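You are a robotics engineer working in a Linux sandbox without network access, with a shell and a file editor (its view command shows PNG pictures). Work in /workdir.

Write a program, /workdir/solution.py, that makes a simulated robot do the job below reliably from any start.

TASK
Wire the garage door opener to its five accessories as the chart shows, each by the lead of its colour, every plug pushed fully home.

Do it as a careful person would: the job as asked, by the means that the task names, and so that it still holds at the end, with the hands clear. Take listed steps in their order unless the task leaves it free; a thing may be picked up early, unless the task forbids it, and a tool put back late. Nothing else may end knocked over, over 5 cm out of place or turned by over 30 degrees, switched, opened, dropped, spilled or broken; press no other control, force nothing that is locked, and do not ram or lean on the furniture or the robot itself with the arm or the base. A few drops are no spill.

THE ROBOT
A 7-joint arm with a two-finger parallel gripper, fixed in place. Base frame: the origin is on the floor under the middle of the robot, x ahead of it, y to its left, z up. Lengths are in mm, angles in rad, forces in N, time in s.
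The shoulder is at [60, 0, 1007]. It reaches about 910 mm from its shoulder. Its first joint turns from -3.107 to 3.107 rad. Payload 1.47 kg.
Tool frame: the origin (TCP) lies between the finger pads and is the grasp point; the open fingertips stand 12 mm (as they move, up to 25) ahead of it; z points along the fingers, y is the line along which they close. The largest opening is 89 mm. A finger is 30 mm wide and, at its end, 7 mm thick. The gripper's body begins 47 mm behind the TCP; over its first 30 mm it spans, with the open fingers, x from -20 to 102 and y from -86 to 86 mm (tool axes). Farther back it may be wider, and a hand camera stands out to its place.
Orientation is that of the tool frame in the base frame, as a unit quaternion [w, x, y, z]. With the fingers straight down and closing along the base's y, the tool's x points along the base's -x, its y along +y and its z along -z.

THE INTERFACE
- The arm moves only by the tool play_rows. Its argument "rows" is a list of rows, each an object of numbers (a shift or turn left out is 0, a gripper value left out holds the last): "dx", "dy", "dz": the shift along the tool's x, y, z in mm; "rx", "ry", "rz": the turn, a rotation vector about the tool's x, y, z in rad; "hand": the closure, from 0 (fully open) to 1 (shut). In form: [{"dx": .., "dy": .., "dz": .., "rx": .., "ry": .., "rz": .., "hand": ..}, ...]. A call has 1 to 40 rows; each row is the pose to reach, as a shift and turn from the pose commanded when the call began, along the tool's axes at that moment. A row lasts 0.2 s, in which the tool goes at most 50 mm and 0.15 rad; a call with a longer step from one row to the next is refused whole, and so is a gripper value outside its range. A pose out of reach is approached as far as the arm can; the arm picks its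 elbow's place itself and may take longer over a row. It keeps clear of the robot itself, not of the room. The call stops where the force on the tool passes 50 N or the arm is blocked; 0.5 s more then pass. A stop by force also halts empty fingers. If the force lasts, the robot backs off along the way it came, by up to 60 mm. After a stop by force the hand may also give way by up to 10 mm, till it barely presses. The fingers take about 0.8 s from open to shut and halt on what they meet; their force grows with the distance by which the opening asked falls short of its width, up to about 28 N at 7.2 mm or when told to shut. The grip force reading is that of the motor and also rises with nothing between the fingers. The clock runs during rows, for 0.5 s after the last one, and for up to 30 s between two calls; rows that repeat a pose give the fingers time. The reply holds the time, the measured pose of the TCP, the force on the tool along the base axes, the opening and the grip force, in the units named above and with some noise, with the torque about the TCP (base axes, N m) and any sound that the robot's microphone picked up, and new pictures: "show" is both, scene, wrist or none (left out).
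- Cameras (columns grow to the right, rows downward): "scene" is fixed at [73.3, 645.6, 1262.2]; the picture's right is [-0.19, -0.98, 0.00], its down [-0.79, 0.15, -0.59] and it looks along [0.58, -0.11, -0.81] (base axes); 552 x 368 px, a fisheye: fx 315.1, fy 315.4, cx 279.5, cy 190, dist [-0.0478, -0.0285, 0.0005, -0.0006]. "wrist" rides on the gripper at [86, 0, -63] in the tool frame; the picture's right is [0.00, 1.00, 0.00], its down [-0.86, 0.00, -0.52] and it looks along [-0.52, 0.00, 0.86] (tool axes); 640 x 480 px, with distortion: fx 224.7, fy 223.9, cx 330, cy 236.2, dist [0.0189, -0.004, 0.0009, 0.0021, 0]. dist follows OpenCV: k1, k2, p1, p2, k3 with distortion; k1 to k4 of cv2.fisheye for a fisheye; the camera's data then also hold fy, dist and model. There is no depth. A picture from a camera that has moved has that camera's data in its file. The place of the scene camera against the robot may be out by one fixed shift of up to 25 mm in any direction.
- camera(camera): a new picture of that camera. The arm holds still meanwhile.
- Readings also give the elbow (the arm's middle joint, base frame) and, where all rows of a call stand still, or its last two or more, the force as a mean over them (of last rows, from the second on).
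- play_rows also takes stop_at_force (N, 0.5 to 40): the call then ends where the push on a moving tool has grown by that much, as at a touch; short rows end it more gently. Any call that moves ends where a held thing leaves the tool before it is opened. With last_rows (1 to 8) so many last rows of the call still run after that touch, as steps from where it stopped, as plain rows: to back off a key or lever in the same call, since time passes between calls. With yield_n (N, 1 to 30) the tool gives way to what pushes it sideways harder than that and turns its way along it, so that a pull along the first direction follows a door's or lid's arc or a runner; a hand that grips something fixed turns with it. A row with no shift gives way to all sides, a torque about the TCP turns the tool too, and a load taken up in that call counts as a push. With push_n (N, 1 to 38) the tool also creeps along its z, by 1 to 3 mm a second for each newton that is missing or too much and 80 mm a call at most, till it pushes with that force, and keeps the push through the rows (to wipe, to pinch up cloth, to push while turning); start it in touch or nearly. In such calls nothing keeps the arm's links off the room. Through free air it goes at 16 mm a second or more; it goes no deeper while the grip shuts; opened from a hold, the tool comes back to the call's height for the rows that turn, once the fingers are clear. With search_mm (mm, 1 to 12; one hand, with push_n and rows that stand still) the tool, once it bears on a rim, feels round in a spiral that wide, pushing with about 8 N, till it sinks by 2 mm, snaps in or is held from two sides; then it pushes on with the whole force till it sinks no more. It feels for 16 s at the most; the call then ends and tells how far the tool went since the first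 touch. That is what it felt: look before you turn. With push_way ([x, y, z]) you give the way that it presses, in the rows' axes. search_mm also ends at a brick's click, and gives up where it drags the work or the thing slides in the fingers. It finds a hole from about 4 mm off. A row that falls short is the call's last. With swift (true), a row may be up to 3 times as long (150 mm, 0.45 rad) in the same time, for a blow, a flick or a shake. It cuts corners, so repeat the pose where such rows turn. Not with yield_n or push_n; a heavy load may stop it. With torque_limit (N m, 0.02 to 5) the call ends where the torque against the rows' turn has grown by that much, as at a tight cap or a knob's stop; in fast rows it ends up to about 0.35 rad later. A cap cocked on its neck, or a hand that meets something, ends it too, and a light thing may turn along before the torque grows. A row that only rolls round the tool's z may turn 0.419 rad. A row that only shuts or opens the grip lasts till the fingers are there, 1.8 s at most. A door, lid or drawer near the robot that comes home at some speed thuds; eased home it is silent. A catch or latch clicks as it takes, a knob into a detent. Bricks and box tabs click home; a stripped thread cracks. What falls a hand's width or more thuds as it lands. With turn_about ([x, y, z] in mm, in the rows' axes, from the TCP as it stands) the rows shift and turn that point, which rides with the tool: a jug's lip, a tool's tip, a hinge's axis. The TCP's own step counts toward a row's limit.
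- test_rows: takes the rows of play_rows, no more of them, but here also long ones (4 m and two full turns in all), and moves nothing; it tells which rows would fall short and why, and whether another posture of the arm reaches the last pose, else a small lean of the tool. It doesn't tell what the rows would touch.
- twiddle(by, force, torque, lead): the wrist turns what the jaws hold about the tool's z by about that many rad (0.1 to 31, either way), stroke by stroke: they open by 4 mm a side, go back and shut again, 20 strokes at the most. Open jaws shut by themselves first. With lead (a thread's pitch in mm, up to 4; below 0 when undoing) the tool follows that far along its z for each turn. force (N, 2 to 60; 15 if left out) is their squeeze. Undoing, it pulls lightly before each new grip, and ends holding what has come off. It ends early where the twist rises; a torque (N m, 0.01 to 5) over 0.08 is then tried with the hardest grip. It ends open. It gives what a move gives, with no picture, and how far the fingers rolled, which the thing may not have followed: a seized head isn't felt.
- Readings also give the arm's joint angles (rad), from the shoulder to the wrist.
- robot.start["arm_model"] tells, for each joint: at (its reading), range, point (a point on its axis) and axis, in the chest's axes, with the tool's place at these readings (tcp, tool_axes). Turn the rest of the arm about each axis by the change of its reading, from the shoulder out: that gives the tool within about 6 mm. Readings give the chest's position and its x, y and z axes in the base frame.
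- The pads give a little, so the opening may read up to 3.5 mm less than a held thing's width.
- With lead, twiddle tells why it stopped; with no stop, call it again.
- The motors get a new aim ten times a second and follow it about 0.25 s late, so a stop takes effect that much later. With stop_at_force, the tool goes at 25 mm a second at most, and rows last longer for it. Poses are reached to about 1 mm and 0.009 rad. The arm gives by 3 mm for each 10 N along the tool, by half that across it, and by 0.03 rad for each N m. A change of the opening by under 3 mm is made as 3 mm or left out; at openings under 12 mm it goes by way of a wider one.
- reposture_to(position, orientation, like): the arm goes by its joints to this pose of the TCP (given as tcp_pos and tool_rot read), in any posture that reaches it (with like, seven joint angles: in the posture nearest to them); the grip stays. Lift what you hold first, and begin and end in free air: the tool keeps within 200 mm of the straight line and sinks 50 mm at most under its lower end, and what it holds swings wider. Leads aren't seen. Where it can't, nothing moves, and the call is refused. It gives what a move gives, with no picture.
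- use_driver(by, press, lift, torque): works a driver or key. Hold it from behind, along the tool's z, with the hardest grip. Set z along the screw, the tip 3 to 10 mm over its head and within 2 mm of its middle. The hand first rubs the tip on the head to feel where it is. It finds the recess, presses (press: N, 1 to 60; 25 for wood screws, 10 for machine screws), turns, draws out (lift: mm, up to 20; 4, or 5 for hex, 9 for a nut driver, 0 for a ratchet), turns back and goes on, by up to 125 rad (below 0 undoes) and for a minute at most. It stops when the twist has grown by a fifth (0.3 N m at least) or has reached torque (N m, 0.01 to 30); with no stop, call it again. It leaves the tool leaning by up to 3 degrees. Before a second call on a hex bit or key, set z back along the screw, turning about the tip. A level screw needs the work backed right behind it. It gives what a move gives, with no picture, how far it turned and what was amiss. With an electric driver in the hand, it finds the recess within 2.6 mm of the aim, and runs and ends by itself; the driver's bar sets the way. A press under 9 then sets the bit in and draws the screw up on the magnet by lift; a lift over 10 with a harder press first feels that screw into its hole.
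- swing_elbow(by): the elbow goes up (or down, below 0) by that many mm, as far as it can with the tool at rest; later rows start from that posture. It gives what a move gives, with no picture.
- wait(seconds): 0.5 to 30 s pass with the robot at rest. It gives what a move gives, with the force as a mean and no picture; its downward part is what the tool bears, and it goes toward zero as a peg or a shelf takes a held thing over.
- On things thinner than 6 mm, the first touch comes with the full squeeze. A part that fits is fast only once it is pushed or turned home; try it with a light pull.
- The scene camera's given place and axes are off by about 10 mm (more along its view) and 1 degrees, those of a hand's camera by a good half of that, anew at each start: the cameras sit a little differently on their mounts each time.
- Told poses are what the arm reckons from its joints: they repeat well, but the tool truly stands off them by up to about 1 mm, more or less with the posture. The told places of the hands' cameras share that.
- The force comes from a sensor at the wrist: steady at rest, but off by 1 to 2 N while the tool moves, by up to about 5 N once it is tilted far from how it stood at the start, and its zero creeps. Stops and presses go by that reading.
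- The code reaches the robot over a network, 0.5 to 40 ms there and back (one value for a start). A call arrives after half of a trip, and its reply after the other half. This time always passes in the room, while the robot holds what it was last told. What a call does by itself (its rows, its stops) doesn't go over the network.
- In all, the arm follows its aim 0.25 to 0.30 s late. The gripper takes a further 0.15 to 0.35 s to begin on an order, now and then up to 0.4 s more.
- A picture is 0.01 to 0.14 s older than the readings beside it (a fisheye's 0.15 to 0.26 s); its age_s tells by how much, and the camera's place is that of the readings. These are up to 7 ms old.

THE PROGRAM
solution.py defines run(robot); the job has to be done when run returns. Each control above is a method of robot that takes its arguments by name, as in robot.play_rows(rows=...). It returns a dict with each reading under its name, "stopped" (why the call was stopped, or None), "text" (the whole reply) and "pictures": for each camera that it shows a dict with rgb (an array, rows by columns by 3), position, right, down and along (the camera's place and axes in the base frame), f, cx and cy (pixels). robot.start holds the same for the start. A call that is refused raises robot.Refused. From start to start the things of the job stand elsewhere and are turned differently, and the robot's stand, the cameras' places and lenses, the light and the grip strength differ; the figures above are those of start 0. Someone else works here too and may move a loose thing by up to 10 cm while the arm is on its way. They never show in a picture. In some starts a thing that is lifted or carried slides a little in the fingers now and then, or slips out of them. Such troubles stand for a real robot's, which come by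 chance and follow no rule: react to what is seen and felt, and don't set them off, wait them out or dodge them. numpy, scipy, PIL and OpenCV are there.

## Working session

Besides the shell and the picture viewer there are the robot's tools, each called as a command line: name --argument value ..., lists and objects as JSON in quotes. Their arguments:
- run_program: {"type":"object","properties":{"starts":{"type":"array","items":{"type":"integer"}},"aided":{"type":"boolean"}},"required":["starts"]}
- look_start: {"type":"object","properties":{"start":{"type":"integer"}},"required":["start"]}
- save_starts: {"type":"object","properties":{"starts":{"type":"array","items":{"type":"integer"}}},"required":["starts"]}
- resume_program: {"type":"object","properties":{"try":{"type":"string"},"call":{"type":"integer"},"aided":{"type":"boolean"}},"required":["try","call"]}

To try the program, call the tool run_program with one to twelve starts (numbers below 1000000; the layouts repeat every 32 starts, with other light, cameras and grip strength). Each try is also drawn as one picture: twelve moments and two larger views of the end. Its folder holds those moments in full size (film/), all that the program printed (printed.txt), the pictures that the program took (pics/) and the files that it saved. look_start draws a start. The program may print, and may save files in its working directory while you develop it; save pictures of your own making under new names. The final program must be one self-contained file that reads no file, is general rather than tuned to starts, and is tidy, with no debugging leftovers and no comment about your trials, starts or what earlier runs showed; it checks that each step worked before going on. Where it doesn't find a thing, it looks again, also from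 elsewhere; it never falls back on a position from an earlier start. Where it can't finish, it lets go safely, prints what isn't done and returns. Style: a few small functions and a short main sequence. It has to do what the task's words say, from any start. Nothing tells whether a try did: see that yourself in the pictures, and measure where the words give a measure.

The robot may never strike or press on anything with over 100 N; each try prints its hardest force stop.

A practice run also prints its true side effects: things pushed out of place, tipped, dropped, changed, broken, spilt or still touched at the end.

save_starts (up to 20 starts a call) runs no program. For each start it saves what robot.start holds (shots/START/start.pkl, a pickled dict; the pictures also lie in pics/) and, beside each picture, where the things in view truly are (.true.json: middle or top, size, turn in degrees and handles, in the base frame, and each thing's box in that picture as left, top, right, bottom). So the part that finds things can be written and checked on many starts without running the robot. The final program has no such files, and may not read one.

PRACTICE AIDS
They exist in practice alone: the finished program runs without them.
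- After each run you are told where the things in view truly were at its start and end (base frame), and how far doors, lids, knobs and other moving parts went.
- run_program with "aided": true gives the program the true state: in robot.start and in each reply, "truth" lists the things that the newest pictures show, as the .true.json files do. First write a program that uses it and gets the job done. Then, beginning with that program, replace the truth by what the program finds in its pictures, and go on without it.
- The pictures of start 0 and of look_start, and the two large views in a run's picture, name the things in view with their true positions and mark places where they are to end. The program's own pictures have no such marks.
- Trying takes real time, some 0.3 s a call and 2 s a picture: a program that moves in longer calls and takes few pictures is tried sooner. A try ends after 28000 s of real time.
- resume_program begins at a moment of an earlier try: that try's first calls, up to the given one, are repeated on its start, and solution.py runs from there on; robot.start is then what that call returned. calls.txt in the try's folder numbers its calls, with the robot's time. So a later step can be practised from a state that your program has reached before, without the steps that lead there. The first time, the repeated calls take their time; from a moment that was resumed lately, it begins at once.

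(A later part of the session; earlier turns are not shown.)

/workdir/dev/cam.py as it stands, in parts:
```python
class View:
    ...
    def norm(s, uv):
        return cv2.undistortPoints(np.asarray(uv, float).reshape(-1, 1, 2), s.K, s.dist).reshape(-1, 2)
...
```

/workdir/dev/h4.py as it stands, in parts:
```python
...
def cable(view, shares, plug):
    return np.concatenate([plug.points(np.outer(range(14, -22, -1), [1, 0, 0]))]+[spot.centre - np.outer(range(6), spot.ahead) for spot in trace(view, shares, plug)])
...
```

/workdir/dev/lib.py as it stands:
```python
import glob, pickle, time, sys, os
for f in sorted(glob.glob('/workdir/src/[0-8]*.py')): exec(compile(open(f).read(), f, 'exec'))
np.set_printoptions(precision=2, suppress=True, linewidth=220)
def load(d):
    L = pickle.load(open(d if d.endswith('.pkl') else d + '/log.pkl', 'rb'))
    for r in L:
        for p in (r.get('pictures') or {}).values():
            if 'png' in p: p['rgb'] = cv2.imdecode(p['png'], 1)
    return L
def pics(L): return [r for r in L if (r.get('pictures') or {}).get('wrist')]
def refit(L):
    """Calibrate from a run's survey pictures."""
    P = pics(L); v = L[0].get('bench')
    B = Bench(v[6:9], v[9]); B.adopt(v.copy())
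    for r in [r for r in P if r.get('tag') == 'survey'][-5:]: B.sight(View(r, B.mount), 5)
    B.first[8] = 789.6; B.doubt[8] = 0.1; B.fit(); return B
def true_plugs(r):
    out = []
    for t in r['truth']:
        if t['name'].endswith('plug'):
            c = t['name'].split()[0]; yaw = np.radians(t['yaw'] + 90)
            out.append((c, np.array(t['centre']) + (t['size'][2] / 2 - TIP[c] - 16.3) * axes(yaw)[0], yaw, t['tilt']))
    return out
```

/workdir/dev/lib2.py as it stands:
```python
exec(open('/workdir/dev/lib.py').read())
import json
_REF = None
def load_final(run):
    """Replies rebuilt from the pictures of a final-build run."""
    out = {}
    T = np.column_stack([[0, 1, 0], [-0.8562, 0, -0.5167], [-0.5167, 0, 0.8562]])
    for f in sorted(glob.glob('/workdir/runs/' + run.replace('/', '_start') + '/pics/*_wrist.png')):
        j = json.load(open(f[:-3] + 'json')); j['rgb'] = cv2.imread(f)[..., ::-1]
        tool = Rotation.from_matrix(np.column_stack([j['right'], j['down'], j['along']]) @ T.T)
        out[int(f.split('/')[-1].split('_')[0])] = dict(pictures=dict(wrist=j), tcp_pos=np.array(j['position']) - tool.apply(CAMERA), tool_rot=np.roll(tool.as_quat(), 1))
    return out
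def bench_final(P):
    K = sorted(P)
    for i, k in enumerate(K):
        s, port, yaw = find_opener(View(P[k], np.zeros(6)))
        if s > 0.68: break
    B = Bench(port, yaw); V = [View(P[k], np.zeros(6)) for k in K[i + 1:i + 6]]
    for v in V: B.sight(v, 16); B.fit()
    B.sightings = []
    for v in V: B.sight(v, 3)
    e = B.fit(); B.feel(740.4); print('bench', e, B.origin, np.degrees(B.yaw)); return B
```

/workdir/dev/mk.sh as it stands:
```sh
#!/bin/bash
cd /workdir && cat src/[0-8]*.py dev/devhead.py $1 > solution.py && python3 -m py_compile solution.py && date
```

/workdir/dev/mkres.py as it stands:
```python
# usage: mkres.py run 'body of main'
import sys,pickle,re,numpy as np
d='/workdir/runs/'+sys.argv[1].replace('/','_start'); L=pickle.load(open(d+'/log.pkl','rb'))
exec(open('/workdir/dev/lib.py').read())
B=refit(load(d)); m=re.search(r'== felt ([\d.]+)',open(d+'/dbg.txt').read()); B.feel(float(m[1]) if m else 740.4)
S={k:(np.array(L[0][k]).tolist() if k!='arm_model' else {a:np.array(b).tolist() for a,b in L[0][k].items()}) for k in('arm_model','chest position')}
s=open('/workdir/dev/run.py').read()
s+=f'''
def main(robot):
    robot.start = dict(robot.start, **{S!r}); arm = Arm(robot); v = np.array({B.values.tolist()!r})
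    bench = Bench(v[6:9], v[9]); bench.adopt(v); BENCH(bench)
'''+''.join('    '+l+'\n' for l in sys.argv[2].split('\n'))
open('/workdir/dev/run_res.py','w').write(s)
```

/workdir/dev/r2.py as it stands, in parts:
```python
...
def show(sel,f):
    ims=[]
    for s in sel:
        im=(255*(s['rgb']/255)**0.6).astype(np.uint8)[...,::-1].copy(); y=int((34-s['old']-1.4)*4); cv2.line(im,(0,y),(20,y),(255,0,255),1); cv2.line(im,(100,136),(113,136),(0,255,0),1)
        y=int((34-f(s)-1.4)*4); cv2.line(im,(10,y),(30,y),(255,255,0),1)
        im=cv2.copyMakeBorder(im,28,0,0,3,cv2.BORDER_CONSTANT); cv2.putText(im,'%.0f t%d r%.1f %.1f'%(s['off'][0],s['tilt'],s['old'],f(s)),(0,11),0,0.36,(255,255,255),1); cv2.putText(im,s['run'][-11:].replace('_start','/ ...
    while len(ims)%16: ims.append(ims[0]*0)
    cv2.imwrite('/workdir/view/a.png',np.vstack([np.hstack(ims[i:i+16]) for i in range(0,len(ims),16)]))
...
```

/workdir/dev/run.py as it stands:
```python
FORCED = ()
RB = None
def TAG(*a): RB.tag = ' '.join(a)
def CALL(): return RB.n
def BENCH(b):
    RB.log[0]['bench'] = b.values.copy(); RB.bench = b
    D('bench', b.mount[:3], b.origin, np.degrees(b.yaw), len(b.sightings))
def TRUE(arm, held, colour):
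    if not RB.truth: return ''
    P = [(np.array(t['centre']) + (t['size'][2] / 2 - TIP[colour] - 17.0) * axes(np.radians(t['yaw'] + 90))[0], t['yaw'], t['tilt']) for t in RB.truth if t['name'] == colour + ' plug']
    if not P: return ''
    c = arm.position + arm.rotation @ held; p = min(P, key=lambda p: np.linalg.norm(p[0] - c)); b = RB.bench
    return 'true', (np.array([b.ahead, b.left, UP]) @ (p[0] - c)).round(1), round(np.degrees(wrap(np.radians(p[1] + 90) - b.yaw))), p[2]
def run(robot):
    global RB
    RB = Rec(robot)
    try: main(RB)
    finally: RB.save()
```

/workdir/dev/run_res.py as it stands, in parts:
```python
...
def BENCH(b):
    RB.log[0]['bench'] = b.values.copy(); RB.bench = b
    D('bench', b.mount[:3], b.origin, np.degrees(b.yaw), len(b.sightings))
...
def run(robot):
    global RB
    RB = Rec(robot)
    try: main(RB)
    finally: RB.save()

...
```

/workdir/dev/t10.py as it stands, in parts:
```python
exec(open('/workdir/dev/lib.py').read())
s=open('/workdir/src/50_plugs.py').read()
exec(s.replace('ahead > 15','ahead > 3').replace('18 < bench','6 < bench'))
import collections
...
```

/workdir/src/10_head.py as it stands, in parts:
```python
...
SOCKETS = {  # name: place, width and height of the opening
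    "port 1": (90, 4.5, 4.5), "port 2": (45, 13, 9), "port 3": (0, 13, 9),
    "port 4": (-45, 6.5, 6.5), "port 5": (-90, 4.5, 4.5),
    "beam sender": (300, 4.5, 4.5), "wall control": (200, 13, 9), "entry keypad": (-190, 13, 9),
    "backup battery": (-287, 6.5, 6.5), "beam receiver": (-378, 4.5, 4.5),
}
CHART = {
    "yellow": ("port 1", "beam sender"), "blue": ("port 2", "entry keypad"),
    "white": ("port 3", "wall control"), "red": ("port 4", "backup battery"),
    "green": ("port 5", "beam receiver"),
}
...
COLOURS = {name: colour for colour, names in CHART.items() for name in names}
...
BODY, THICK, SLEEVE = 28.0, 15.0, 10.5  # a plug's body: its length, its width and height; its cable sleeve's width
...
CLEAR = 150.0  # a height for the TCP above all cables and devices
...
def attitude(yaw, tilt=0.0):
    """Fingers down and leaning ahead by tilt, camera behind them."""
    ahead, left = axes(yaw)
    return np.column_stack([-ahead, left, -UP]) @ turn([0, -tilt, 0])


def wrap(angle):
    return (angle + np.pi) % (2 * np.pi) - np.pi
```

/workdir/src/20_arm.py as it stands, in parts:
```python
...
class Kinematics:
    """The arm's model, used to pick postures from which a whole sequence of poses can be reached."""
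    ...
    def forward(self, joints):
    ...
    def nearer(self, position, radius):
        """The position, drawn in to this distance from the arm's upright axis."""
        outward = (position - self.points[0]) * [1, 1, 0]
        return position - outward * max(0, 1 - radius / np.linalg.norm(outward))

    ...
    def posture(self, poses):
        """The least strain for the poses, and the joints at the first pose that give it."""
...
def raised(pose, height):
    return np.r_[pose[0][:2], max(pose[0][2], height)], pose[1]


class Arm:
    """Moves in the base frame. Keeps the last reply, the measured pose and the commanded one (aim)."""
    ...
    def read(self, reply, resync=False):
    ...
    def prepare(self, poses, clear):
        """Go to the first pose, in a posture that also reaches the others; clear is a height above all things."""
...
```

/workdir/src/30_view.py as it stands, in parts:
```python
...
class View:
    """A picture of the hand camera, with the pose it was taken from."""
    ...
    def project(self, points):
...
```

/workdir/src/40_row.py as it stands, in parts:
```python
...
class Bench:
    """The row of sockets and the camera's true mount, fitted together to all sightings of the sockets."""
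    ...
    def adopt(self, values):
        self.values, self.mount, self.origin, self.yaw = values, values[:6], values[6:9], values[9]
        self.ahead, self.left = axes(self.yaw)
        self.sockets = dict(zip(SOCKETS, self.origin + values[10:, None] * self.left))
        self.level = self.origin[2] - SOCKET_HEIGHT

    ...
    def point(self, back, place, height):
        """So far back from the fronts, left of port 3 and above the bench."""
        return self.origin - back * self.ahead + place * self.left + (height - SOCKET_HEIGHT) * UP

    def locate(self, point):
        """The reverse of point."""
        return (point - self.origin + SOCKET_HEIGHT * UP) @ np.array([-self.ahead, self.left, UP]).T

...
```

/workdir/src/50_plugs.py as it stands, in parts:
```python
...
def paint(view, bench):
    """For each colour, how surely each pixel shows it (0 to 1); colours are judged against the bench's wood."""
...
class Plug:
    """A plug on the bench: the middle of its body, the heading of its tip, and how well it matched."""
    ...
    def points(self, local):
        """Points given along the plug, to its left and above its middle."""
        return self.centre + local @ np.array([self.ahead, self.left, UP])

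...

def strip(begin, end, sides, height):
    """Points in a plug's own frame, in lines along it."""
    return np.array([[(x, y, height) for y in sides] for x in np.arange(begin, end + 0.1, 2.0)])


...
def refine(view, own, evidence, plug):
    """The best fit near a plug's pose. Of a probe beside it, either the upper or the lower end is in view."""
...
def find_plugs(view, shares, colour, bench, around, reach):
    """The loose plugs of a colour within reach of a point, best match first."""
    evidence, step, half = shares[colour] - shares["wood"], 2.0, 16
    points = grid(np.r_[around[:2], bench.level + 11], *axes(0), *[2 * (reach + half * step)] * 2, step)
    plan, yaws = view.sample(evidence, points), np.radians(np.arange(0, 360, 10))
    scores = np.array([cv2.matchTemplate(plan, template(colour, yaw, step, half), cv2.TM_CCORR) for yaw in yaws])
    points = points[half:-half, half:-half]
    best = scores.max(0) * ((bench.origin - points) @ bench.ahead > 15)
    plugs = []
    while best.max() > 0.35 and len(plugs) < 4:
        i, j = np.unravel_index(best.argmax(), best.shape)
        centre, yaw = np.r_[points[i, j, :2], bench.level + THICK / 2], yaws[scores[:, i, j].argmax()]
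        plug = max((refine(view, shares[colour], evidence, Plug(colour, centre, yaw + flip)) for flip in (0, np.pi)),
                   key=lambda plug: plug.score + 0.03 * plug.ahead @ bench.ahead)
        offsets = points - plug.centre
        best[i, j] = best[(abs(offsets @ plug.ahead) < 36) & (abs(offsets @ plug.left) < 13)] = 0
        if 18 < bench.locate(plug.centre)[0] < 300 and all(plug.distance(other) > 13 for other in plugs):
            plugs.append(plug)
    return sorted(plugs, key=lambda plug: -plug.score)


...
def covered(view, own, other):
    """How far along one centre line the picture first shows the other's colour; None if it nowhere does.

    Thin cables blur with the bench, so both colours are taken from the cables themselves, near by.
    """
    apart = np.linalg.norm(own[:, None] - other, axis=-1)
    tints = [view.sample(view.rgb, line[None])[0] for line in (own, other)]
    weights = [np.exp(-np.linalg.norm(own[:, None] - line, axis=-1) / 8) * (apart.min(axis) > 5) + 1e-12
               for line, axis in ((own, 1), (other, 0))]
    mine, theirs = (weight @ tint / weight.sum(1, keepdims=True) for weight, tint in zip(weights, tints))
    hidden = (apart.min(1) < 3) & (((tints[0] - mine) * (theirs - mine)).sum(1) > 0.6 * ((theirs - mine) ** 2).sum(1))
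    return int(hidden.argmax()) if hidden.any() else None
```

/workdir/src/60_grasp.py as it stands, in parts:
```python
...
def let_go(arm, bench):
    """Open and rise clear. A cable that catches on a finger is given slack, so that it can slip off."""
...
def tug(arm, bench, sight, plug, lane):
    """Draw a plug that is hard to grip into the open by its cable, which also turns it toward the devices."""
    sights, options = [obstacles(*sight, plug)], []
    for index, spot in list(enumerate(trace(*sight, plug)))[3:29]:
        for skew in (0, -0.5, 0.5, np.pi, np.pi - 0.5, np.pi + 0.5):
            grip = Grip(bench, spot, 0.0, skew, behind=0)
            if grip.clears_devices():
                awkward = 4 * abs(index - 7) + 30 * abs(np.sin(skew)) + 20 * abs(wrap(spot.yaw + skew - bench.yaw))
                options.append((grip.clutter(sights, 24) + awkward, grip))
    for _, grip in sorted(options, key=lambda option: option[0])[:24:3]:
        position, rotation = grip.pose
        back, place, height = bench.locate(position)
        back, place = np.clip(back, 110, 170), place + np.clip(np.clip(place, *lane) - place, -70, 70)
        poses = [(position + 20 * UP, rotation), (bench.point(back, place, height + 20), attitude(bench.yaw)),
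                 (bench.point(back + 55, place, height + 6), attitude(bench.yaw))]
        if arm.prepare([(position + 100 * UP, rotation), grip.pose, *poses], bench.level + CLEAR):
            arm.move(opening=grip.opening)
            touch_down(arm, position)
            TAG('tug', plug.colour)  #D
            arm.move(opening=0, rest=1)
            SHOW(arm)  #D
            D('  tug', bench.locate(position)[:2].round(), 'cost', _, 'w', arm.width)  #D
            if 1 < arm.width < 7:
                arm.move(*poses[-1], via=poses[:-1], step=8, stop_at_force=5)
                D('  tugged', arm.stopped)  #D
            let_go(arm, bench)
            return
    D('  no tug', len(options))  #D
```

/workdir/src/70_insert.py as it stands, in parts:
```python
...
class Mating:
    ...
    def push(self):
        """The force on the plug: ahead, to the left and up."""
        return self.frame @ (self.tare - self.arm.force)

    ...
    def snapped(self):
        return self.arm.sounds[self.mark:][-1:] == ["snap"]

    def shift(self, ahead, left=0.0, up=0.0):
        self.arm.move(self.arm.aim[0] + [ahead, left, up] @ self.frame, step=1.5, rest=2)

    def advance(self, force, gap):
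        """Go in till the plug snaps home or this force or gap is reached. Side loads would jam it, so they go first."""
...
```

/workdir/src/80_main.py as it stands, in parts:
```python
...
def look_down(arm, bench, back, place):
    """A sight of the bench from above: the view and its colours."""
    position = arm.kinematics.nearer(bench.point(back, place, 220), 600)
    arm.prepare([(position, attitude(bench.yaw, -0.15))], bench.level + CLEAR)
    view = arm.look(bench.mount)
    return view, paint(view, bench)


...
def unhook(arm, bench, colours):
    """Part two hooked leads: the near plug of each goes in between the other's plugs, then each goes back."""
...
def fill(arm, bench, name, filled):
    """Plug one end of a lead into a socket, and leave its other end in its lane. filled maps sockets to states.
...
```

```bash
cd /workdir && sed -n 172,182p runs/018_start159/calls.txt && python3 dev/mkres.py 018/159 'def red():
    r = robot.camera(camera="wrist")
    return [(t["centre"], t["yaw"], t["tilt"]) for t in r["truth"] if t["name"] == "red plug" and t["centre"][2] > 780]
arm.move(rest=2); tare = arm.force; p0 = arm.position
print("start", red())
for i in range(9):
    arm.move(arm.aim[0] + 1.5 * bench.ahead, step=1.5, rest=2)
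    f = (tare - arm.force) @ bench.ahead
    print(i, round(f, 1), round((arm.position - p0) @ bench.ahead, 2), arm.sounds, red())
    if f > 30: break
arm.move(arm.position, step=3, rest=2)
print("eased", round((tare - arm.force) @ bench.ahead, 1), round((arm.position - p0) @ bench.ahead, 2), red())
let_go(arm, bench)
print(inspect(arm, bench, "backup battery"), red())' && bash dev/mk.sh dev/run_res.py
```

```text
172 339.4 s play_rows
173 340.8 s play_rows
174 342.1 s play_rows
175 343.7 s play_rows
176 357.8 s play_rows
177 359.0 s play_rows
178 360.3 s play_rows
179 361.5 s play_rows
180 362.8 s play_rows
181 368.6 s play_rows
182 369.8 s play_rows
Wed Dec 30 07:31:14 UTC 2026
```

resume_program --try "018_start159" --call 177 --aided true

```text
start 159: the program ran to its end; ended at 384 s after 27 calls; force stops 0; side effects: none; picture: runs/021_start159/film.png
truly, at the start (base frame, mm): yellow lead middle [32.0, 500.0, 744.0]; yellow plug middle [73.0, 600.0, 747.0], turned -9.0 degrees; yellow plug middle [22.0, 608.0, 747.0], turned -9.0 degrees; blue lead middle [207.0, 371.0, 743.0]; blue plug middle [279.0, 449.0, 747.0], turned -54.0 degrees; blue plug middle [310.0, 407.0, 747.0], turned -55.0 degrees; white lead middle [108.0, 481.0, 743.0]; white plug middle [199.0, 539.0, 747.0], turned -44.0 degrees; white plug middle [161.0, 574.0, 747.0], turned -43.0 degrees; red lead middle [281.0, 297.0, 744.0]; red plug middle [378.0, 339.0, 747.0], turned -80.0 degrees; red plug middle [387.0, 288.0, 747.0], turned -80.0 degrees; green lead middle [452.0, 137.0, 743.0]; green plug middle [531.0, 211.0, 747.0], turned -61.0 degrees; green plug middle [556.0, 165.0, 747.0], turned -61.0 degrees
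truly, at the end (base frame, mm): yellow lead middle [30.0, 501.0, 745.0]; yellow plug middle [74.0, 600.0, 748.0], turned -9.0 degrees; yellow plug middle [22.0, 608.0, 747.0], turned -9.0 degrees; blue lead middle [207.0, 371.0, 743.0]; blue plug middle [279.0, 449.0, 747.0], turned -54.0 degrees; blue plug middle [310.0, 407.0, 747.0], turned -55.0 degrees; white lead middle [100.0, 491.0, 743.0]; white plug middle [199.0, 539.0, 747.0], turned -52.0 degrees; white plug middle [162.0, 575.0, 747.0], turned -47.0 degrees; red lead middle [420.0, 212.0, 754.0]; red plug middle [390.0, 334.0, 747.0], turned -6.0 degrees; red plug middle [535.0, 271.0, 790.0], turned -45.0 degrees; green lead middle [495.0, 137.0, 754.0]; green plug middle [532.0, 211.0, 747.0], turned -56.0 degrees; green plug middle [600.0, 208.0, 789.0], turned -45.0 degrees
start [([534.0, 270.0, 790.0], -45.0, 89)]
0 3.4 0.07 [] [([534.0, 270.0, 790.0], -45.0, 89)]
1 6.7 0.14 [] [([534.0, 270.0, 790.0], -45.0, 89)]
2 9.7 0.21 [] [([534.0, 270.0, 790.0], -45.0, 89)]
3 11.5 1.13 [] [([535.0, 271.0, 790.0], -45.0, 89)]
4 14.7 1.41 [] [([535.0, 271.0, 790.0], -45.0, 89)]
5 18.2 1.41 [] [([535.0, 271.0, 790.0], -45.0, 89)]
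6 21.8 1.56 [] [([535.0, 271.0, 790.0], -45.0, 89)]
7 25.0 1.7 [] [([535.0, 271.0, 790.0], -45.0, 89)]
8 27.6 1.84 [] [([535.0, 271.0, 790.0], -45.0, 89)]
eased 3.1 1.48 [([535.0, 271.0, 790.0], -45.0, 90)]
0.3774219861003445 [([535.0, 271.0, 790.0], -45.0, 90)]
```

```bash
cd /workdir && cat > dev/t12.py <<'E'
import glob,re,collections,numpy as np
R=collections.defaultdict(list)
for d in sorted(glob.glob('/workdir/runs/01[568]_*')):
    c=None; prof=[]
    for l in open(d+'/dbg.txt'):
        m=re.match(r'== (yellow|blue|white|red|green) ',l)
        if m: c=m[1]; prof=[]; srch=False
        if l.startswith('  searched'): srch=True
        if l.startswith('  push'): prof+=[(float(a),float(b)) for a,b in re.findall(r'(-?[\d.]+):(-?\d+),',l)]
        m=re.match(r'  more (-?[\d.]+) \[ *(-?[\d.]+)',l)
        if m and prof: R[c].append((max(f for g,f in prof),prof[-1][1],float(m[2]),float(m[1]),srch))
for c,r in R.items():
    r=np.array(r,float); print(c,len(r),'searched',int(r[:,4].sum()))
    for i,n in enumerate(('peak','at snap','more F','more gap')): print('   ',n,np.percentile(r[:,i],[0,10,50,90,100]).round(1))
E
python3 dev/t12.py; sed -n 28,82p src/70_insert.py
```

```text
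green 73 searched 6
    peak [ 9.  11.  16.  24.8 41. ]
    at snap [ 9.  10.  14.  19.8 26. ]
    more F [ 9.  11.6 16.  22.1 30.2]
    more gap [-1.4 -0.5  0.7  1.8  2.4]
red 71 searched 44
    peak [ 9. 11. 16. 22. 42.]
    at snap [ 9. 11. 14. 19. 33.]
    more F [ 2.7 11.2 17.2 21.3 35.9]
    more gap [-1.7 -0.1  0.7  2.1  3.8]
white 72 searched 9
    peak [ 9. 10. 15. 24. 35.]
    at snap [ 8.  9. 13. 21. 27.]
    more F [ 9.6 10.5 14.7 22.9 29.8]
    more gap [-3.5 -1.5 -0.8  0.2  0.9]
blue 72 searched 8
    peak [ 9.  10.  14.  19.9 32. ]
    at snap [ 8.  9. 12. 17. 27.]
    more F [ 2.9 10.7 13.4 18.9 30.5]
    more gap [-2.8 -0.2  0.7  1.4  2.6]
yellow 70 searched 18
    peak [ 9.  10.9 16.  26.  31. ]
    at snap [ 9. 10. 15. 21. 27.]
    more F [ 9.  11.4 16.8 22.5 30.5]
    more gap [-1.4 -0.3  0.4  1.   2. ]
        return self.frame @ (self.tare - self.arm.force)

    @property
    def snapped(self):
        return self.arm.sounds[self.mark:][-1:] == ["snap"]

    def shift(self, ahead, left=0.0, up=0.0):
        self.arm.move(self.arm.aim[0] + [ahead, left, up] @ self.frame, step=1.5, rest=2)

    def advance(self, force, gap):
        """Go in till the plug snaps home or this force or gap is reached. Side loads would jam it, so they go first."""
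        waited = False
        prof = []  #D
        for _ in range(30):
            ahead, *aside = self.push
            if self.snapped or ahead > force or self.gap < gap:
                break
            waited = ahead > 8 and np.linalg.norm(aside) > 2.5 and not waited
            self.shift(0 if waited else 5 if ahead < 2 else 2.5, *np.clip(aside, -5, 5) * -0.3)
            prof.append(f'{self.gap:.1f}:{self.push[0]:.0f},{self.push[1]:.0f},{self.push[2]:.0f}')  #D
        D('  push', ' '.join(prof), 'SNAP' if self.snapped else 'no snap')  #D

    def ease(self):
        self.arm.move(self.arm.position + self.lag, self.rotation, step=3, rest=2)

    def search(self):
        """Feel for the hole from its rim, then set the tool straight again about the plug's front."""
        self.ease()
        self.arm.move(rest=2, push_n=10, search_mm=6, push_way=(self.rotation.T @ self.frame[0]).tolist())
        self.arm.aim = self.arm.position, self.arm.rotation
        front = self.held + self.rotation.T @ self.frame[0] * BODY / 2
        self.arm.move(self.arm.position + (self.arm.rotation - self.rotation) @ front, self.rotation, rest=2)
        D('  searched', self.gap, self.push, self.frame @ (self.arm.position + self.arm.rotation @ self.held - self.socket))  #D

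    def caught(self):
        """Whether the tip is in the hole: it then resists a shift to either side."""
        self.ease()
        self.shift(0, 2.5)
        left = self.push[1]
        self.shift(0, -5)
        right = self.push[1]
        self.shift(0, 2.5)
        D('  caught', left, right)  #D
        return left - right > 2.2

    def finish(self):
        """Follow a snap with a firm push, and take the load off the plug. Tells whether it has snapped home."""
        if self.snapped:
            self.shift(np.clip((16 - self.push[0]) / 4, 1.5, 4))
            D('  more', self.gap, self.push)  #D
        self.ease()
        D('  eased', self.gap, self.push)  #D
        return self.snapped
```

```bash
cd /workdir && rm -rf src_v14 && cp -r src src_v14 && sed -n 24,45p src/80_main.py && sed -n 98,146p src/80_main.py && sed -n 178,222p src/80_main.py && sed -n 262,300p src/80_main.py && sed -n 38,52p src/60_grasp.py
```

```text
            D('== feel', bench.level, bench.locate(spot.centre))  #D
            bench.feel(touch_down(arm, Grip(bench, spot, TILT).position))
        D('== felt', bench.level)  #D
        arm.move(*raised(arm.aim, bench.level + CLEAR))


def overview(arm, bench, colour, count):
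    """Look from place after place till count loose plugs of a colour show. Returns the best sight and its plugs."""
    middle, found = np.mean([SOCKETS[name][0] for name in CHART[colour]]), []
    for back, side in ((60, 0), (170, 0), (100, 170), (100, -170), (200, 90), (200, -90)):
        TAG('over', colour)  #D
        sight = look_down(arm, bench, back, middle + side)
        plugs = find_plugs(*sight, colour, bench, bench.point(back + 60, middle + side, 0), 260)
        found.append((sight, [plug for plug in plugs if plug.score > 0.42][:count]))
        if sum(plug.score > 0.55 for plug in plugs) >= count:
            break
    return max(found, key=lambda option: sum(plug.score for plug in option[1]))


def approach(arm, bench, plug, target, height):
    """Go above a plug in a posture that also reaches the target. Returns the grip that allows it, or None."""
    toward = np.copysign(1, wrap(bench.yaw - plug.yaw))
# ---- Parting hooked leads ----

def find_hook(arm, bench, colours):
    """Two neighbouring leads are hooked if each lies on the other once. If so, returns for each its plug next
    to the other lead and its far plug; the lead that is on top near the plugs comes first."""
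    place = np.mean([SOCKETS[name][0] for colour in colours for name in CHART[colour]])
    TAG('over hook', *colours)  #D
    sight = look_down(arm, bench, 120, place)
    seen = [find_plugs(*sight, colour, bench, bench.point(150, place, 0), 260)[:2] for colour in colours]
    leads = [sorted([plug for plug in plugs if plug.score > 0.5], key=lambda plug: side * plug.centre @ bench.left)
             for plugs, side in zip(seen, (1, -1))]
    if min(map(len, leads)) < 2:
        D('== hook', *colours, 'call', CALL(), 'not seen', [len(lead) for lead in leads])  #D
        return None
    lines = [centre_line(*sight, lead[0]) for lead in leads]
    depths = covered(sight[0], *lines), covered(sight[0], *lines[::-1])
    D('== hook', *colours, 'call', CALL(), depths, [(bench.locate(p.centre)[:2].round(), round(np.degrees(wrap(p.yaw - bench.yaw)))) for p in sum(leads, [])])  #D
    return None if None in depths else leads if depths[0] > depths[1] else leads[::-1]


def between(bench, plugs):
    """A spot between a lead's two plugs: ahead of them where there is room, else behind them."""
    middle, ahead = np.mean([(plug.centre, plug.ahead) for plug in plugs], 0)
    centre = middle + 50 * ahead * (1 if bench.locate(middle)[0] > 115 else -1)
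    return centre, np.arctan2(ahead[1], ahead[0])


def unhook(arm, bench, colours):
    """Part two hooked leads: the near plug of each goes in between the other's plugs, then each goes back."""
    hook = find_hook(arm, bench, colours)
    if hook is None:
        return
    outward = [(lead[0], Plug(lead[0].colour, *between(bench, other))) for lead, other in zip(hook, hook[::-1])]
    for expected, spot in outward + [move[::-1] for move in outward]:
        spot = Plug(spot.colour, spot.centre - max(0, 65 - bench.locate(spot.centre)[0]) * bench.ahead, spot.yaw)
        for _ in range(2):
            TAG('over unhook', expected.colour)  #D
            sight = look_down(arm, bench, 120, bench.locate(expected.centre)[1])
            plugs = find_plugs(*sight, expected.colour, bench, expected.centre, 36)
            plugs = [plug for plug in plugs if plug.score > 0.42]
            D('== unhook', expected.colour, 'call', CALL(), bench.locate(expected.centre)[:2].round(), [(bench.locate(p.centre)[:2].round(), round(np.degrees(wrap(p.yaw - bench.yaw))), round(float(p.score), 2)) for p in plugs])  #D
            if plugs and park(arm, bench, sight, min(plugs, key=expected.distance), spot, 50):
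                break
        else:
            return


# ---- Wiring and checking ----

def fill(arm, bench, name, filled):
    """Plug one end of a lead into a socket, and leave its other end in its lane. filled maps sockets to states.

    Of two loose plugs, the one on the socket's side goes in; a spare that lies before the socket is parked first.
    """
    colour, place, parkings, misses = COLOURS[name], SOCKETS[name][0], 0, 0
    lane, side = LANES[colour], np.sign(sum(place - SOCKETS[socket][0] for socket in CHART[colour]))
    for _ in range(12):
        loose = sum(socket not in filled for socket in CHART[colour])
        if not loose or name in filled and parkings > 3:
            return
        sight, plugs = overview(arm, bench, colour, loose)
        if not plugs:
            return
        outward = side * sum(plug.left for plug in plugs)
        plugs.sort(key=lambda plug: -plug.centre @ outward)
        spare = bench.locate(plugs[-1].centre)[1]
        D('==', colour, name, 'call', CALL(), [(bench.locate(p.centre)[:2].round(), round(np.degrees(wrap(p.yaw - bench.yaw))), round(float(p.score), 2)) for p in plugs])  #D
        if name in filled and lane[0] - 6 < spare < lane[1] + 6:
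            return
        parking = name in filled or len(plugs) == 2 and abs(spare - place) < 36 and parkings < 3
        plug = plugs[-1 if parking else 0]
        parkings += parking
        if misses == 2:
            tug(arm, bench, sight, plug, lane)
            misses = 0
        elif (park(arm, bench, sight, plug, clear_spot(sight, bench, plug, lane)) if parking
              else connect(arm, bench, sight, plug, name, filled)):
            misses = 0
        else:
            misses += 1


def inspect(arm, bench, name):
    """The gap between the front and the body of the plug that shows in a socket; None if there is none."""
    colour, home = COLOURS[name], bench.sockets[name] - BODY / 2 * bench.ahead
    arm.prepare([(bench.point(45, SOCKETS[name][0], 170), attitude(bench.yaw, 0.1))], bench.level + CLEAR)
    TAG('final', name)  #D
    view = arm.look(bench.mount)
    shares = paint(view, bench)
    plug = refine(view, shares[colour], shares[colour] - shares["wood"], Plug(colour, home, bench.yaw))
    gap, aside, _ = bench.locate(plug.centre) - bench.locate(home)
    D('check', name, plug.score, np.array([gap, aside]))  #D
    return gap if plug.score > 0.4 and abs(aside) < 7 and gap < 20 else None

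    if gap is None:
        filled.pop(name, None)


def wire(arm, bench, filled):
    """Part hooked leads, then go through all sockets and check them, till all plugs are home."""
    for neighbours in zip(LANES, list(LANES)[1:]):
        unhook(arm, bench, neighbours)
    for _ in range(4):
        for name in ORDER:
            fill(arm, bench, name, filled)
        popped, arm.sounds = "pop" in arm.sounds, []
        D('== final', popped)  #D
        for name in sorted(SOCKETS, key=SOCKETS.get):
            check(arm, bench, name, filled, popped)
        if all(filled.get(name) == HOME for name in SOCKETS) and "pop" not in arm.sounds:
            return


def main(robot):
    arm, bench, filled = Arm(robot), None, {}
    try:
        TAG('survey')  #D
        bench = survey(arm)
        if bench is None:
            print("The opener and its accessories were not found.")
        else:
            BENCH(bench)  #D
            arm.move(opening=OPENING)
            feel_bench(arm, bench)
            wire(arm, bench, filled)
    except robot.Refused as refusal:
        print("The robot refused a move:", refusal)
        if bench:
            let_go(arm, bench)
    missing = [f"{name} ({filled.get(name, 'empty')})" for name in SOCKETS if filled.get(name) != HOME]
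    print("Not done: " + ", ".join(missing) if missing else "All ten plugs are home.")
        local = np.stack(np.meshgrid(across, sides, down, indexing="ij"), -1).reshape(1, -1, 3)
        points, under = self.position + shift + local @ self.rotation.T, abs(local[..., 1]) > half - 2
        taken = [view.sample(others, points) + under * view.sample(own, points) for view, others, own in sights]
        return (np.min(taken, 0) > 0.5).reshape(-1, len(down)).any(1).sum() * 4.0


def obstacles(view, shares, plug):
    """Where a picture shows cables other than the plug's own, and where it shows its own cable."""
    box = np.array([(x, y, z) for x in (-BODY, BODY) for y in (-10, 10) for z in (-8, 9)])
    outside = np.ones_like(view.grey)
    cv2.fillConvexPoly(outside, cv2.convexHull(view.project(plug.points(box)).round().astype(np.int32)), 0)
    masks = {colour: shares[colour] * (outside if colour in ("white", plug.colour) else 1) for colour in CHART}
    own = masks.pop(plug.colour)
    return view, sum(masks.values()), own
```

```bash
cd /workdir && python3 - <<'E'
def sub(p, *pairs):
    s=open(p).read()
    for a,b in pairs:
        assert s.count(a)==1,(p,a,s.count(a))
        s=s.replace(a,b)
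    open(p,'w').write(s)
sub('src/70_insert.py',
('''    def advance(self, force, gap):
        """Go in till the plug snaps home or this force or gap is reached. Side loads would jam it, so they go first."""
''','''    def advance(self, force, gap, past_snap=False):
        """Go in till the plug snaps or this force or gap is reached. Side loads would jam it, so they go first."""
'''),
('if self.snapped or ahead > force or self.gap < gap:','if self.snapped and not past_snap or ahead > force or self.gap < gap:'),
('''        """Follow a snap with a firm push, and take the load off the plug. Tells whether it has snapped home."""
        if self.snapped:
            self.shift(np.clip((16 - self.push[0]) / 4, 1.5, 4))
''','''        """A plug snaps a little short of home, so push on firmly; then take the load off. Tells whether it snapped."""
        if self.snapped:
            self.advance(np.clip(self.push[0] + 4, 22, 36), min(self.gap - 1, -3), past_snap=True)
'''))
sub('src/50_plugs.py',
('ahead > 15','ahead > 3'),('18 < bench','6 < bench'),
("first shows the other's colour; None if it nowhere does.","first shows the other's colour; infinite if it nowhere does."),
("return int(hidden.argmax()) if hidden.any() else None","return hidden.argmax() if hidden.any() else np.inf"),
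('''def strip(begin''','''def seated_plug(bench, name):
    return Plug(COLOURS[name], bench.sockets[name] - BODY / 2 * bench.ahead, bench.yaw)


def outside(view, plug):
    """A mask of the picture that is 0 on and round a plug, and 1 elsewhere."""
    box = np.array([(x, y, z) for x in (-BODY, BODY) for y in (-10, 10) for z in (-8, 9)])
    hull = cv2.convexHull(view.project(plug.points(box)).round().astype(np.int32))
    return cv2.fillConvexPoly(np.ones_like(view.grey), hull, 0)


def strip(begin'''))
sub('src/60_grasp.py',
('''    box = np.array([(x, y, z) for x in (-BODY, BODY) for y in (-10, 10) for z in (-8, 9)])
    outside = np.ones_like(view.grey)
    cv2.fillConvexPoly(outside, cv2.convexHull(view.project(plug.points(box)).round().astype(np.int32)), 0)
    masks = {colour: shares[colour] * (outside if''','''    masks = {colour: shares[colour] * (outside(view, plug) if'''),
('''    """Draw a plug that is hard to grip into the open by its cable, which also turns it toward the devices."""''',
'''    """Draw a plug that is hard to grip into the open by its cable. Tells whether the fingers got the cable."""'''),
('''            if 1 < arm.width < 7:
''','''            holding = 1 < arm.width < 7
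            if holding:
'''),
('''            let_go(arm, bench)
            return
''','''            let_go(arm, bench)
            return holding
    return False
'''))
sub('src/80_main.py',
('''def overview(arm, bench, colour, count):
    """Look from place after place till count loose plugs of a colour show. Returns the best sight and its plugs."""
    middle, found = np.mean([SOCKETS[name][0] for name in CHART[colour]]), []
    for back, side in ((60, 0), (170, 0), (100, 170), (100, -170), (200, 90), (200, -90)):
        TAG('over', colour)  #D
        sight = look_down(arm, bench, back, middle + side)
        plugs = find_plugs(*sight, colour, bench, bench.point(back + 60, middle + side, 0), 260)
        found.append((sight, [plug for plug in plugs if plug.score > 0.42][:count]))
''','''def overview(arm, bench, colour, filled, shuffle):
    """Look from place after place till all loose plugs of a colour show. Returns the best sight and its plugs."""
    seated = [seated_plug(bench, name) for name in CHART[colour] if name in filled]
    middle, count, found = np.mean([SOCKETS[name][0] for name in CHART[colour]]), 2 - len(seated), []
    for back, side in np.roll([(60, 0), (170, 0), (100, 170), (100, -170), (200, 90), (200, -90)], shuffle, 0):
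        TAG('over', colour)  #D
        view, shares = look_down(arm, bench, back, middle + side)
        for plug in seated:
            shares[colour] *= outside(view, plug)
        plugs = find_plugs(view, shares, colour, bench, bench.point(back + 60, middle + side, 0), 260)
        found.append(((view, shares), [plug for plug in plugs if plug.score > 0.42][:count]))
'''),
('''def find_hook(arm, bench, colours):
    """Two neighbouring leads are hooked if each lies on the other once. If so, returns for each its plug next
    to the other lead and its far plug; the lead that is on top near the plugs comes first."""
''','''def find_crossings(arm, bench, colours):
    """For each of two neighbouring leads: its plugs, first the one next to the other lead; and how far from that
    plug it passes under the other lead."""
'''),
('''for lead in leads])  #D
        return None
''','''for lead in leads])  #D
        return leads, (np.inf, np.inf)
'''),
('''    depths = covered(sight[0], *lines), covered(sight[0], *lines[::-1])
''','''    depths = covered(sight[0], *lines), covered(sight[0], *lines[::-1])  #D
'''),
('''    return None if None in depths else leads if depths[0] > depths[1] else leads[::-1]
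''','''    return leads, (covered(sight[0], *lines), covered(sight[0], *lines[::-1]))
'''),
('''    """Part two hooked leads: the near plug of each goes in between the other's plugs, then each goes back."""
    hook = find_hook(arm, bench, colours)
    if hook is None:
        return
''','''    """Part two leads if each lies on the other: the near plug of each goes in between the other's plugs and back."""
    leads, depths = find_crossings(arm, bench, colours)
    if np.inf in depths:
        return
    hook = leads if depths[0] > depths[1] else leads[::-1]  # first the lead that is on top near the plugs
'''),
('''    colour, place, parkings, misses = COLOURS[name], SOCKETS[name][0], 0, 0
''','''    colour, place, parkings, misses, shuffle = COLOURS[name], SOCKETS[name][0], 0, 0, 0
'''),
('''        loose = sum(socket not in filled for socket in CHART[colour])
        if not loose or name in filled and parkings > 3:
            return
        sight, plugs = overview(arm, bench, colour, loose)
''','''        if all(socket in filled for socket in CHART[colour]) or name in filled and parkings > 3:
            return
        sight, plugs = overview(arm, bench, colour, filled, shuffle)
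'''),
('''            tug(arm, bench, sight, plug, lane)
''','''            shuffle += not tug(arm, bench, sight, plug, lane)
'''),
('''    colour, home = COLOURS[name], bench.sockets[name] - BODY / 2 * bench.ahead
    arm.prepare([(bench.point(45, SOCKETS[name][0], 170), attitude(bench.yaw, 0.1))], bench.level + CLEAR)
''','''    home, position = seated_plug(bench, name), arm.kinematics.nearer(bench.point(45, SOCKETS[name][0], 170), 690)
    arm.prepare([(position, attitude(bench.yaw, 0.1))], bench.level + CLEAR)
'''),
('''    plug = refine(view, shares[colour], shares[colour] - shares["wood"], Plug(colour, home, bench.yaw))
    gap, aside, _ = bench.locate(plug.centre) - bench.locate(home)
''','''    plug = refine(view, shares[home.colour], shares[home.colour] - shares["wood"], home)
    gap, aside, _ = bench.locate(plug.centre) - bench.locate(home.centre)
'''),
('''        unhook(arm, bench, neighbours)
''','''        unhook(arm, bench, neighbours)
    _, (_, depth) = find_crossings(arm, bench, ("yellow", "white"))
    if depth < 130:  # a loose lead that lies close behind the white plug would be carried along with it
        fill(arm, bench, "beam sender", filled)
'''))
E
cat > dev/t13.py <<'E'
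exec(open('/workdir/dev/lib2.py').read())
P=load_final('020/215'); B=bench_final(P)
for k in (434,436,438,440,446,448,482,769,767):
    v=View(P[k],B.mount); sh=paint(v,B); sh['yellow']*=outside(v,seated_plug(B,'beam sender'))
    print(k, B.locate(v.tcp).round(), [(B.locate(p.centre)[:2].round().tolist(), round(np.degrees(wrap(p.yaw-B.yaw))), round(float(p.score),2)) for p in find_plugs(v,sh,'yellow',B,B.point(120,195,0),260)])
# reach of the inspection poses
for d in sorted(glob.glob('/workdir/runs/01[568]_*')):
    L=pickle.load(open(d+'/log.pkl','rb')); v=L[0]['bench']; B=Bench(v[6:9],v[9]); B.adopt(v); K=Kinematics(L[0]); out=[]
    for n in ('beam sender','beam receiver'):
        p=B.point(45,SOCKETS[n][0],170); r=np.linalg.norm((p-K.points[0])[:2])
        if r>660:
            R=attitude(B.yaw,0.1); f=lambda q: round(float(K.posture([(K.nearer(raised((q,R),B.level+260)[0],500),R),(q,R)])[0]),1)
            out.append((n,round(r),f(p),f(K.nearer(p,690))))
    if out: print(d[-12:],out)
E
python3 dev/t13.py | cut -c1-200
```

```text
bench 0.03720742724854631 [376.04 448.07 790.4 ] 44.993525757909396
434 [ 60. 195. 219.] [([36.0, 309.0], -25, 0.5), ([135.0, 348.0], -171, 0.26), ([174.0, 300.0], -107, 0.12), ([139.0, 103.0], -55, -0.0)]
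436 [170. 195. 219.] [([34.0, 310.0], 24, 0.84), ([139.0, 347.0], -173, 0.19), ([179.0, 301.0], -116, 0.18), ([142.0, 106.0], -57, -0.0)]
438 [ 60. 195. 220.] [([38.0, 308.0], -179, 0.32), ([142.0, 346.0], -166, 0.19), ([83.0, 272.0], -126, 0.16), ([139.0, 103.0], -55, -0.0)]
440 [170. 195. 219.] [([28.0, 314.0], 28, 0.78), ([178.0, 303.0], -115, 0.2), ([147.0, 342.0], -165, 0.12), ([143.0, 106.0], -57, -0.0)]
446 [ 60. 195. 219.] [([39.0, 309.0], -175, 0.31), ([175.0, 298.0], -107, 0.16), ([147.0, 340.0], 41, 0.12), ([140.0, 105.0], -56, -0.0)]
448 [171. 195. 220.] [([33.0, 311.0], 24, 0.83), ([178.0, 303.0], -116, 0.19), ([96.0, 272.0], -145, 0.16), ([142.0, 104.0], -58, -0.0)]
482 [ 60. 195. 220.] [([38.0, 309.0], -179, 0.31), ([143.0, 345.0], -167, 0.16), ([155.0, 264.0], 167, 0.08), ([175.0, 303.0], -115, 0.05)]
769 [ 46. 301. 169.] [([30.0, 318.0], -150, 0.53), ([63.0, 349.0], -10, 0.32), ([110.0, 357.0], 171, 0.23), ([143.0, 347.0], -169, 0.21)]
767 [ 46. 200. 169.] [([33.0, 317.0], -86, 0.58), ([64.0, 391.0], -25, 0.32), ([100.0, 400.0], -11, 0.19), ([138.0, 394.0], 30, 0.15)]
015_start128 [('beam sender', 729, 100.0, 0.0)]
015_start129 [('beam sender', 665, 0.0, 0.0)]
015_start133 [('beam sender', 729, 100.0, 0.0)]
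015_start134 [('beam sender', 743, 100.0, 0.0)]
015_start138 [('beam sender', 665, 0.0, 0.0)]
015_start142 [('beam sender', 703, 0.0, 0.0)]
015_start143 [('beam sender', 703, 0.0, 0.0)]
015_start144 [('beam sender', 665, 0.0, 0.0)]
015_start145 [('beam sender', 728, 100.0, 0.0)]
015_start154 [('beam sender', 673, 0.0, 0.0)]
016_start130 [('beam sender', 735, 100.0, 0.0)]
016_start131 [('beam sender', 728, 100.0, 0.0)]
016_start132 [('beam sender', 736, 100.0, 0.0)]
016_start136 [('beam sender', 728, 100.0, 0.0)]
016_start137 [('beam sender', 664, 0.0, 0.0)]
016_start141 [('beam sender', 693, 0.0, 0.0)]
016_start147 [('beam sender', 704, 0.0, 0.0)]
016_start148 [('beam sender', 730, 100.0, 0.0)]
016_start149 [('beam sender', 702, 0.0, 0.0)]
016_start150 [('beam sender', 666, 0.0, 0.0)]
018_start152 [('beam sender', 736, 100.0, 0.0)]
018_start153 [('beam sender', 703, 0.0, 0.0)]
018_start156 [('beam sender', 693, 0.0, 0.0)]
018_start158 [('beam sender', 703, 0.0, 0.0)]
018_start159 [('beam sender', 665, 0.0, 0.0)]
018_start161 [('beam sender', 665, 0.0, 0.0)]
018_start175 [('beam sender', 703, 0.0, 0.0)]
018_start177 [('beam sender', 729, 100.0, 0.0)]
018_start179 [('beam sender', 703, 0.0, 0.0)]
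```

```bash
cd /workdir && awk '{print $4}' runs/020_start215/calls.txt | sort | uniq -c; python3 - <<'E'
import pickle,glob
L=pickle.load(open('/workdir/runs/018_start151/log.pkl','rb'))
calls=[r.get('call',0) for r in L if (r.get('pictures') or {}).get('wrist')]
n=sorted(int(f.split('/')[-1].split('_')[0]) for f in glob.glob('/workdir/runs/018_start151/pics/*wrist.png'))
print(list(zip(calls,n))[:24]); print([(r['call'],r['name']) for r in L[1:60] if r['name']!='play_rows'])
E
sed -n 330,412p runs/020_start215/calls.txt | awk '{printf "%s:%s%s ", $1,$2,($4=="play_rows"?"":"R")}'
```

```text
    661 play_rows
     47 reposture_to
[(0, 0), (2, 3), (6, 8), (8, 10), (10, 13), (12, 16), (15, 19), (31, 41), (33, 44), (37, 49), (39, 51), (43, 57), (47, 62), (55, 72), (57, 75), (59, 77), (83, 106), (87, 111), (95, 120), (101, 128), (105, 132), (113, 141), (119, 149), (123, 153)]
[(4, 'reposture_to'), (17, 'reposture_to'), (35, 'reposture_to'), (41, 'reposture_to'), (45, 'reposture_to'), (55, 'camera'), (59, 'camera')]
330:639.0 331:643.8R 332:645.0 333:645.8 334:647.5 335:648.3 336:650.4 337:651.1 338:653.9 339:654.7 340:655.8 341:658.0R 342:659.8 343:660.5 344:662.5 345:663.3 346:664.6 347:669.4R 348:671.1 349:671.9 350:673.6 351:677.4 352:679.7 353:680.7 354:682.9 355:684.5 356:686.8 357:692.4 358:693.1 359:694.3 360:695.3 361:696.3 362:698.0 363:699.4 364:700.8 365:702.0 366:703.4 367:704.7 368:706.1 369:707.3 370:708.7 371:710.0 372:711.0 373:712.4 374:714.3 375:715.4 376:717.2 377:719.4 378:721.4 379:726.6 380:728.3 381:733.8R 382:734.9 383:735.7 384:737.5 385:738.2 386:740.1 387:740.9 388:742.7 389:743.5 390:745.3 391:746.1 392:747.9 393:748.6 394:750.5 395:751.2 396:753.0 397:753.8 398:755.9 399:756.6 400:758.0 401:763.9R 402:765.3 403:766.1 404:767.0 405:770.9 406:773.0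 407:774.0 408:775.0 409:776.0 410:777.5 411:790.4 412:791.2 
```

```bash
cd /workdir && diff -rq src src_v14; cat > dev/mkres2.py <<'E'
# usage: mkres2.py run 'body of main'   (for runs of the final build)
import sys,pickle,re,numpy as np
exec(open('/workdir/dev/lib2.py').read())
B=bench_final(load_final(sys.argv[1]))
L=pickle.load(open('/workdir/runs/018_start151/log.pkl','rb'))
S={'arm_model':{a:np.array(b).tolist() for a,b in L[0]['arm_model'].items()}}
s=open('/workdir/dev/run.py').read()
s+=f'''
def main(robot):
    robot.start = dict(robot.start, **{S!r}); arm = Arm(robot); v = np.array({B.values.tolist()!r})
    bench = Bench(v[6:9], v[9]); bench.adopt(v); BENCH(bench)
    print('fk error', arm.kinematics.forward(arm.joints)[0] - arm.position)
'''+''.join('    '+l+'\n' for l in sys.argv[2].split('\n'))
open('/workdir/dev/run_res.py','w').write(s)
E
python3 dev/mkres2.py 020/215 'filled = {n: HOME for n in SOCKETS if n not in ("port 1", "port 3", "port 5")}
for n in ("port 3", "port 1"): fill(arm, bench, n, filled)
for n in ("port 3", "port 1", "wall control", "beam sender"): check(arm, bench, n, filled)
print(filled)' && bash dev/mk.sh dev/run_res.py
```

```text
Files src/50_plugs.py and src_v14/50_plugs.py differ
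Files src/60_grasp.py and src_v14/60_grasp.py differ
Files src/70_insert.py and src_v14/70_insert.py differ
Files src/80_main.py and src_v14/80_main.py differ
bench 0.03720742724854631 [376.04 448.07 790.4 ] 44.993525757909396
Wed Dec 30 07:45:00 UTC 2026
```

resume_program --try "020_start215" --call 380 --aided true

```text
start 215: the program ran to its end; ended at 981 s after 132 calls; force stops 0; side effects: none; picture: runs/022_start215/film.png
truly, at the start (base frame, mm): yellow lead middle [97.0, 497.0, 744.0]; blue lead middle [225.0, 319.0, 743.0]; blue plug middle [307.0, 388.0, 747.0], turned -64.0 degrees; blue plug middle [330.0, 341.0, 747.0], turned -64.0 degrees; white lead middle [81.0, 392.0, 743.0]; white plug middle [183.0, 423.0, 747.0], turned -59.0 degrees; white plug middle [157.0, 467.0, 747.0], turned -59.0 degrees; red lead middle [347.0, 171.0, 743.0]; red plug middle [350.0, 277.0, 747.0], turned -16.0 degrees; red plug middle [400.0, 262.0, 747.0], turned -16.0 degrees; green lead middle [410.0, 46.0, 742.0]; green plug middle [430.0, 152.0, 747.0], turned -25.0 degrees; green plug middle [477.0, 131.0, 747.0], turned -25.0 degrees
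truly, at the end (base frame, mm): yellow lead middle [162.0, 533.0, 761.0]; yellow plug middle [305.0, 503.0, 789.0], turned -45.0 degrees; yellow plug middle [156.0, 651.0, 790.0], turned -44.0 degrees; blue lead middle [357.0, 324.0, 762.0]; blue plug middle [337.0, 471.0, 790.0], turned -43.0 degrees; blue plug middle [503.0, 305.0, 790.0], turned -46.0 degrees; white lead middle [230.0, 444.0, 762.0]; white plug middle [368.0, 440.0, 790.0], turned -45.0 degrees; white plug middle [227.0, 581.0, 790.0], turned -44.0 degrees; red lead middle [424.0, 260.0, 761.0]; red plug middle [399.0, 406.0, 789.0], turned -45.0 degrees; red plug middle [570.0, 236.0, 790.0], turned -45.0 degrees; green lead middle [547.0, 68.0, 755.0]; green plug middle [535.0, 151.0, 747.0], turned -21.0 degrees; green plug middle [636.0, 173.0, 790.0], turned -45.0 degrees
fk error [-0.48 -0.23  0.39]
{'port 2': 'home', 'port 4': 'home', 'beam sender': 'home', 'wall control': 'home', 'entry keypad': 'home', 'backup battery': 'home', 'beam receiver': 'home', 'port 3': 'home', 'port 1': 'home'}
```

```bash
cd /workdir && cut -c1-210 runs/022_start215/dbg.txt | grep -v "^  way" | head -60; bash dev/mk.sh dev/run.py
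```

```text
bench [ 0.37  3.01 -8.64] [376.04 448.07 790.4 ] 44.99 0
== white port 3 call 4 [(array([142., 106.]), -57, 0.95)]
  clutter 0.00 entry 0.00 0.00 0.00 score 0.96
  touched 740.70 0.30
  width 14.70 28.20
  hole [ 0.   -0.63  1.21] w 15.30 F [-0.25 -0.04 -0.31] ('true', array([-2.2,  0.4,  0.1]), 0, 91)
  rise 0.35
  push 9.7:0,0,0 5.6:3,0,-1 no snap
  push  no snap
  note 28 {'heard': 'snap'}
  push 3.4:4,0,-1 2.3:6,0,-2 1.2:9,0,-1 -0.8:9,0,-1 -2.9:11,1,-1 SNAP
  push -2.8:15,1,-1 -2.8:22,2,-3 -2.8:21,1,-3 -2.8:25,1,-2 SNAP
  more -2.80 [24.62  0.7  -2.31]
  eased -2.79 [0.42 0.02 2.43]
== yellow port 1 call 41 [(array([ 32., 311.]), 25, 0.86)]
  weak close view [] 0.38
  clutter 372.00 entry -20.00 -40.00 8.00 score 0.86
  width 0.00 22.50
== yellow port 1 call 54 [(array([ 31., 310.]), 25, 0.85)]
  clutter 324.00 entry -60.00 0.00 4.00 score 0.77
  touched 740.72 0.32
  width 3.60 25.90
  snag [ 50.53 300.28  47.8 ] [-0.3 -2.4 -0.2] stopped in row 2: the force on the tool changed by
== yellow port 1 call 74 [(array([ 30., 316.]), 13, 0.72)]
  tug [ 69. 309.] cost 22.52 w 3.30
  tugged False
== yellow port 1 call 88 [(array([ 97., 258.]), -58, 0.99)]
  clutter 0.00 entry 0.00 0.00 0.00 score 1.00
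  touched 740.64 0.24
  width 15.30 27.90
  hole [ 0.   -0.65  1.25] w 15.30 F [-0.39 -0.16 -0.33] ('true', array([-1.6, -0. , -0.4]), 0, 89)
  rise 3.10
  levelled 7.99 False
  push 10.4:1,-0,3 8.6:9,1,0 no snap
  push  no snap
  note 117 {'heard': 'snap'}
  push 6.9:12,2,-1 6.9:17,3,-3 6.8:16,1,-2 6.6:22,2,-3 6.6:20,1,-1 6.6:24,1,-3 6.6:23,1,-1 6.4:27,1,-3 6.3:26,-0,-1 6.2:33,1,-4 6.0:31,0,-2 -2.5:21,-1,2 SNAP
  push -2.5:24,-0,-1 -2.5:30,0,-3 SNAP
  more -2.51 [29.92  0.36 -3.41]
  eased -2.39 [5.23 0.88 1.89]
check port 3 0.67 [-0.87 -0.34]
check port 1 0.91 [-2.55 -0.54]
check wall control 0.85 [ 1.23 -1.05]
check beam sender 0.64 [-3.44 -0.04]
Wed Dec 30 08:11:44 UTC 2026
```

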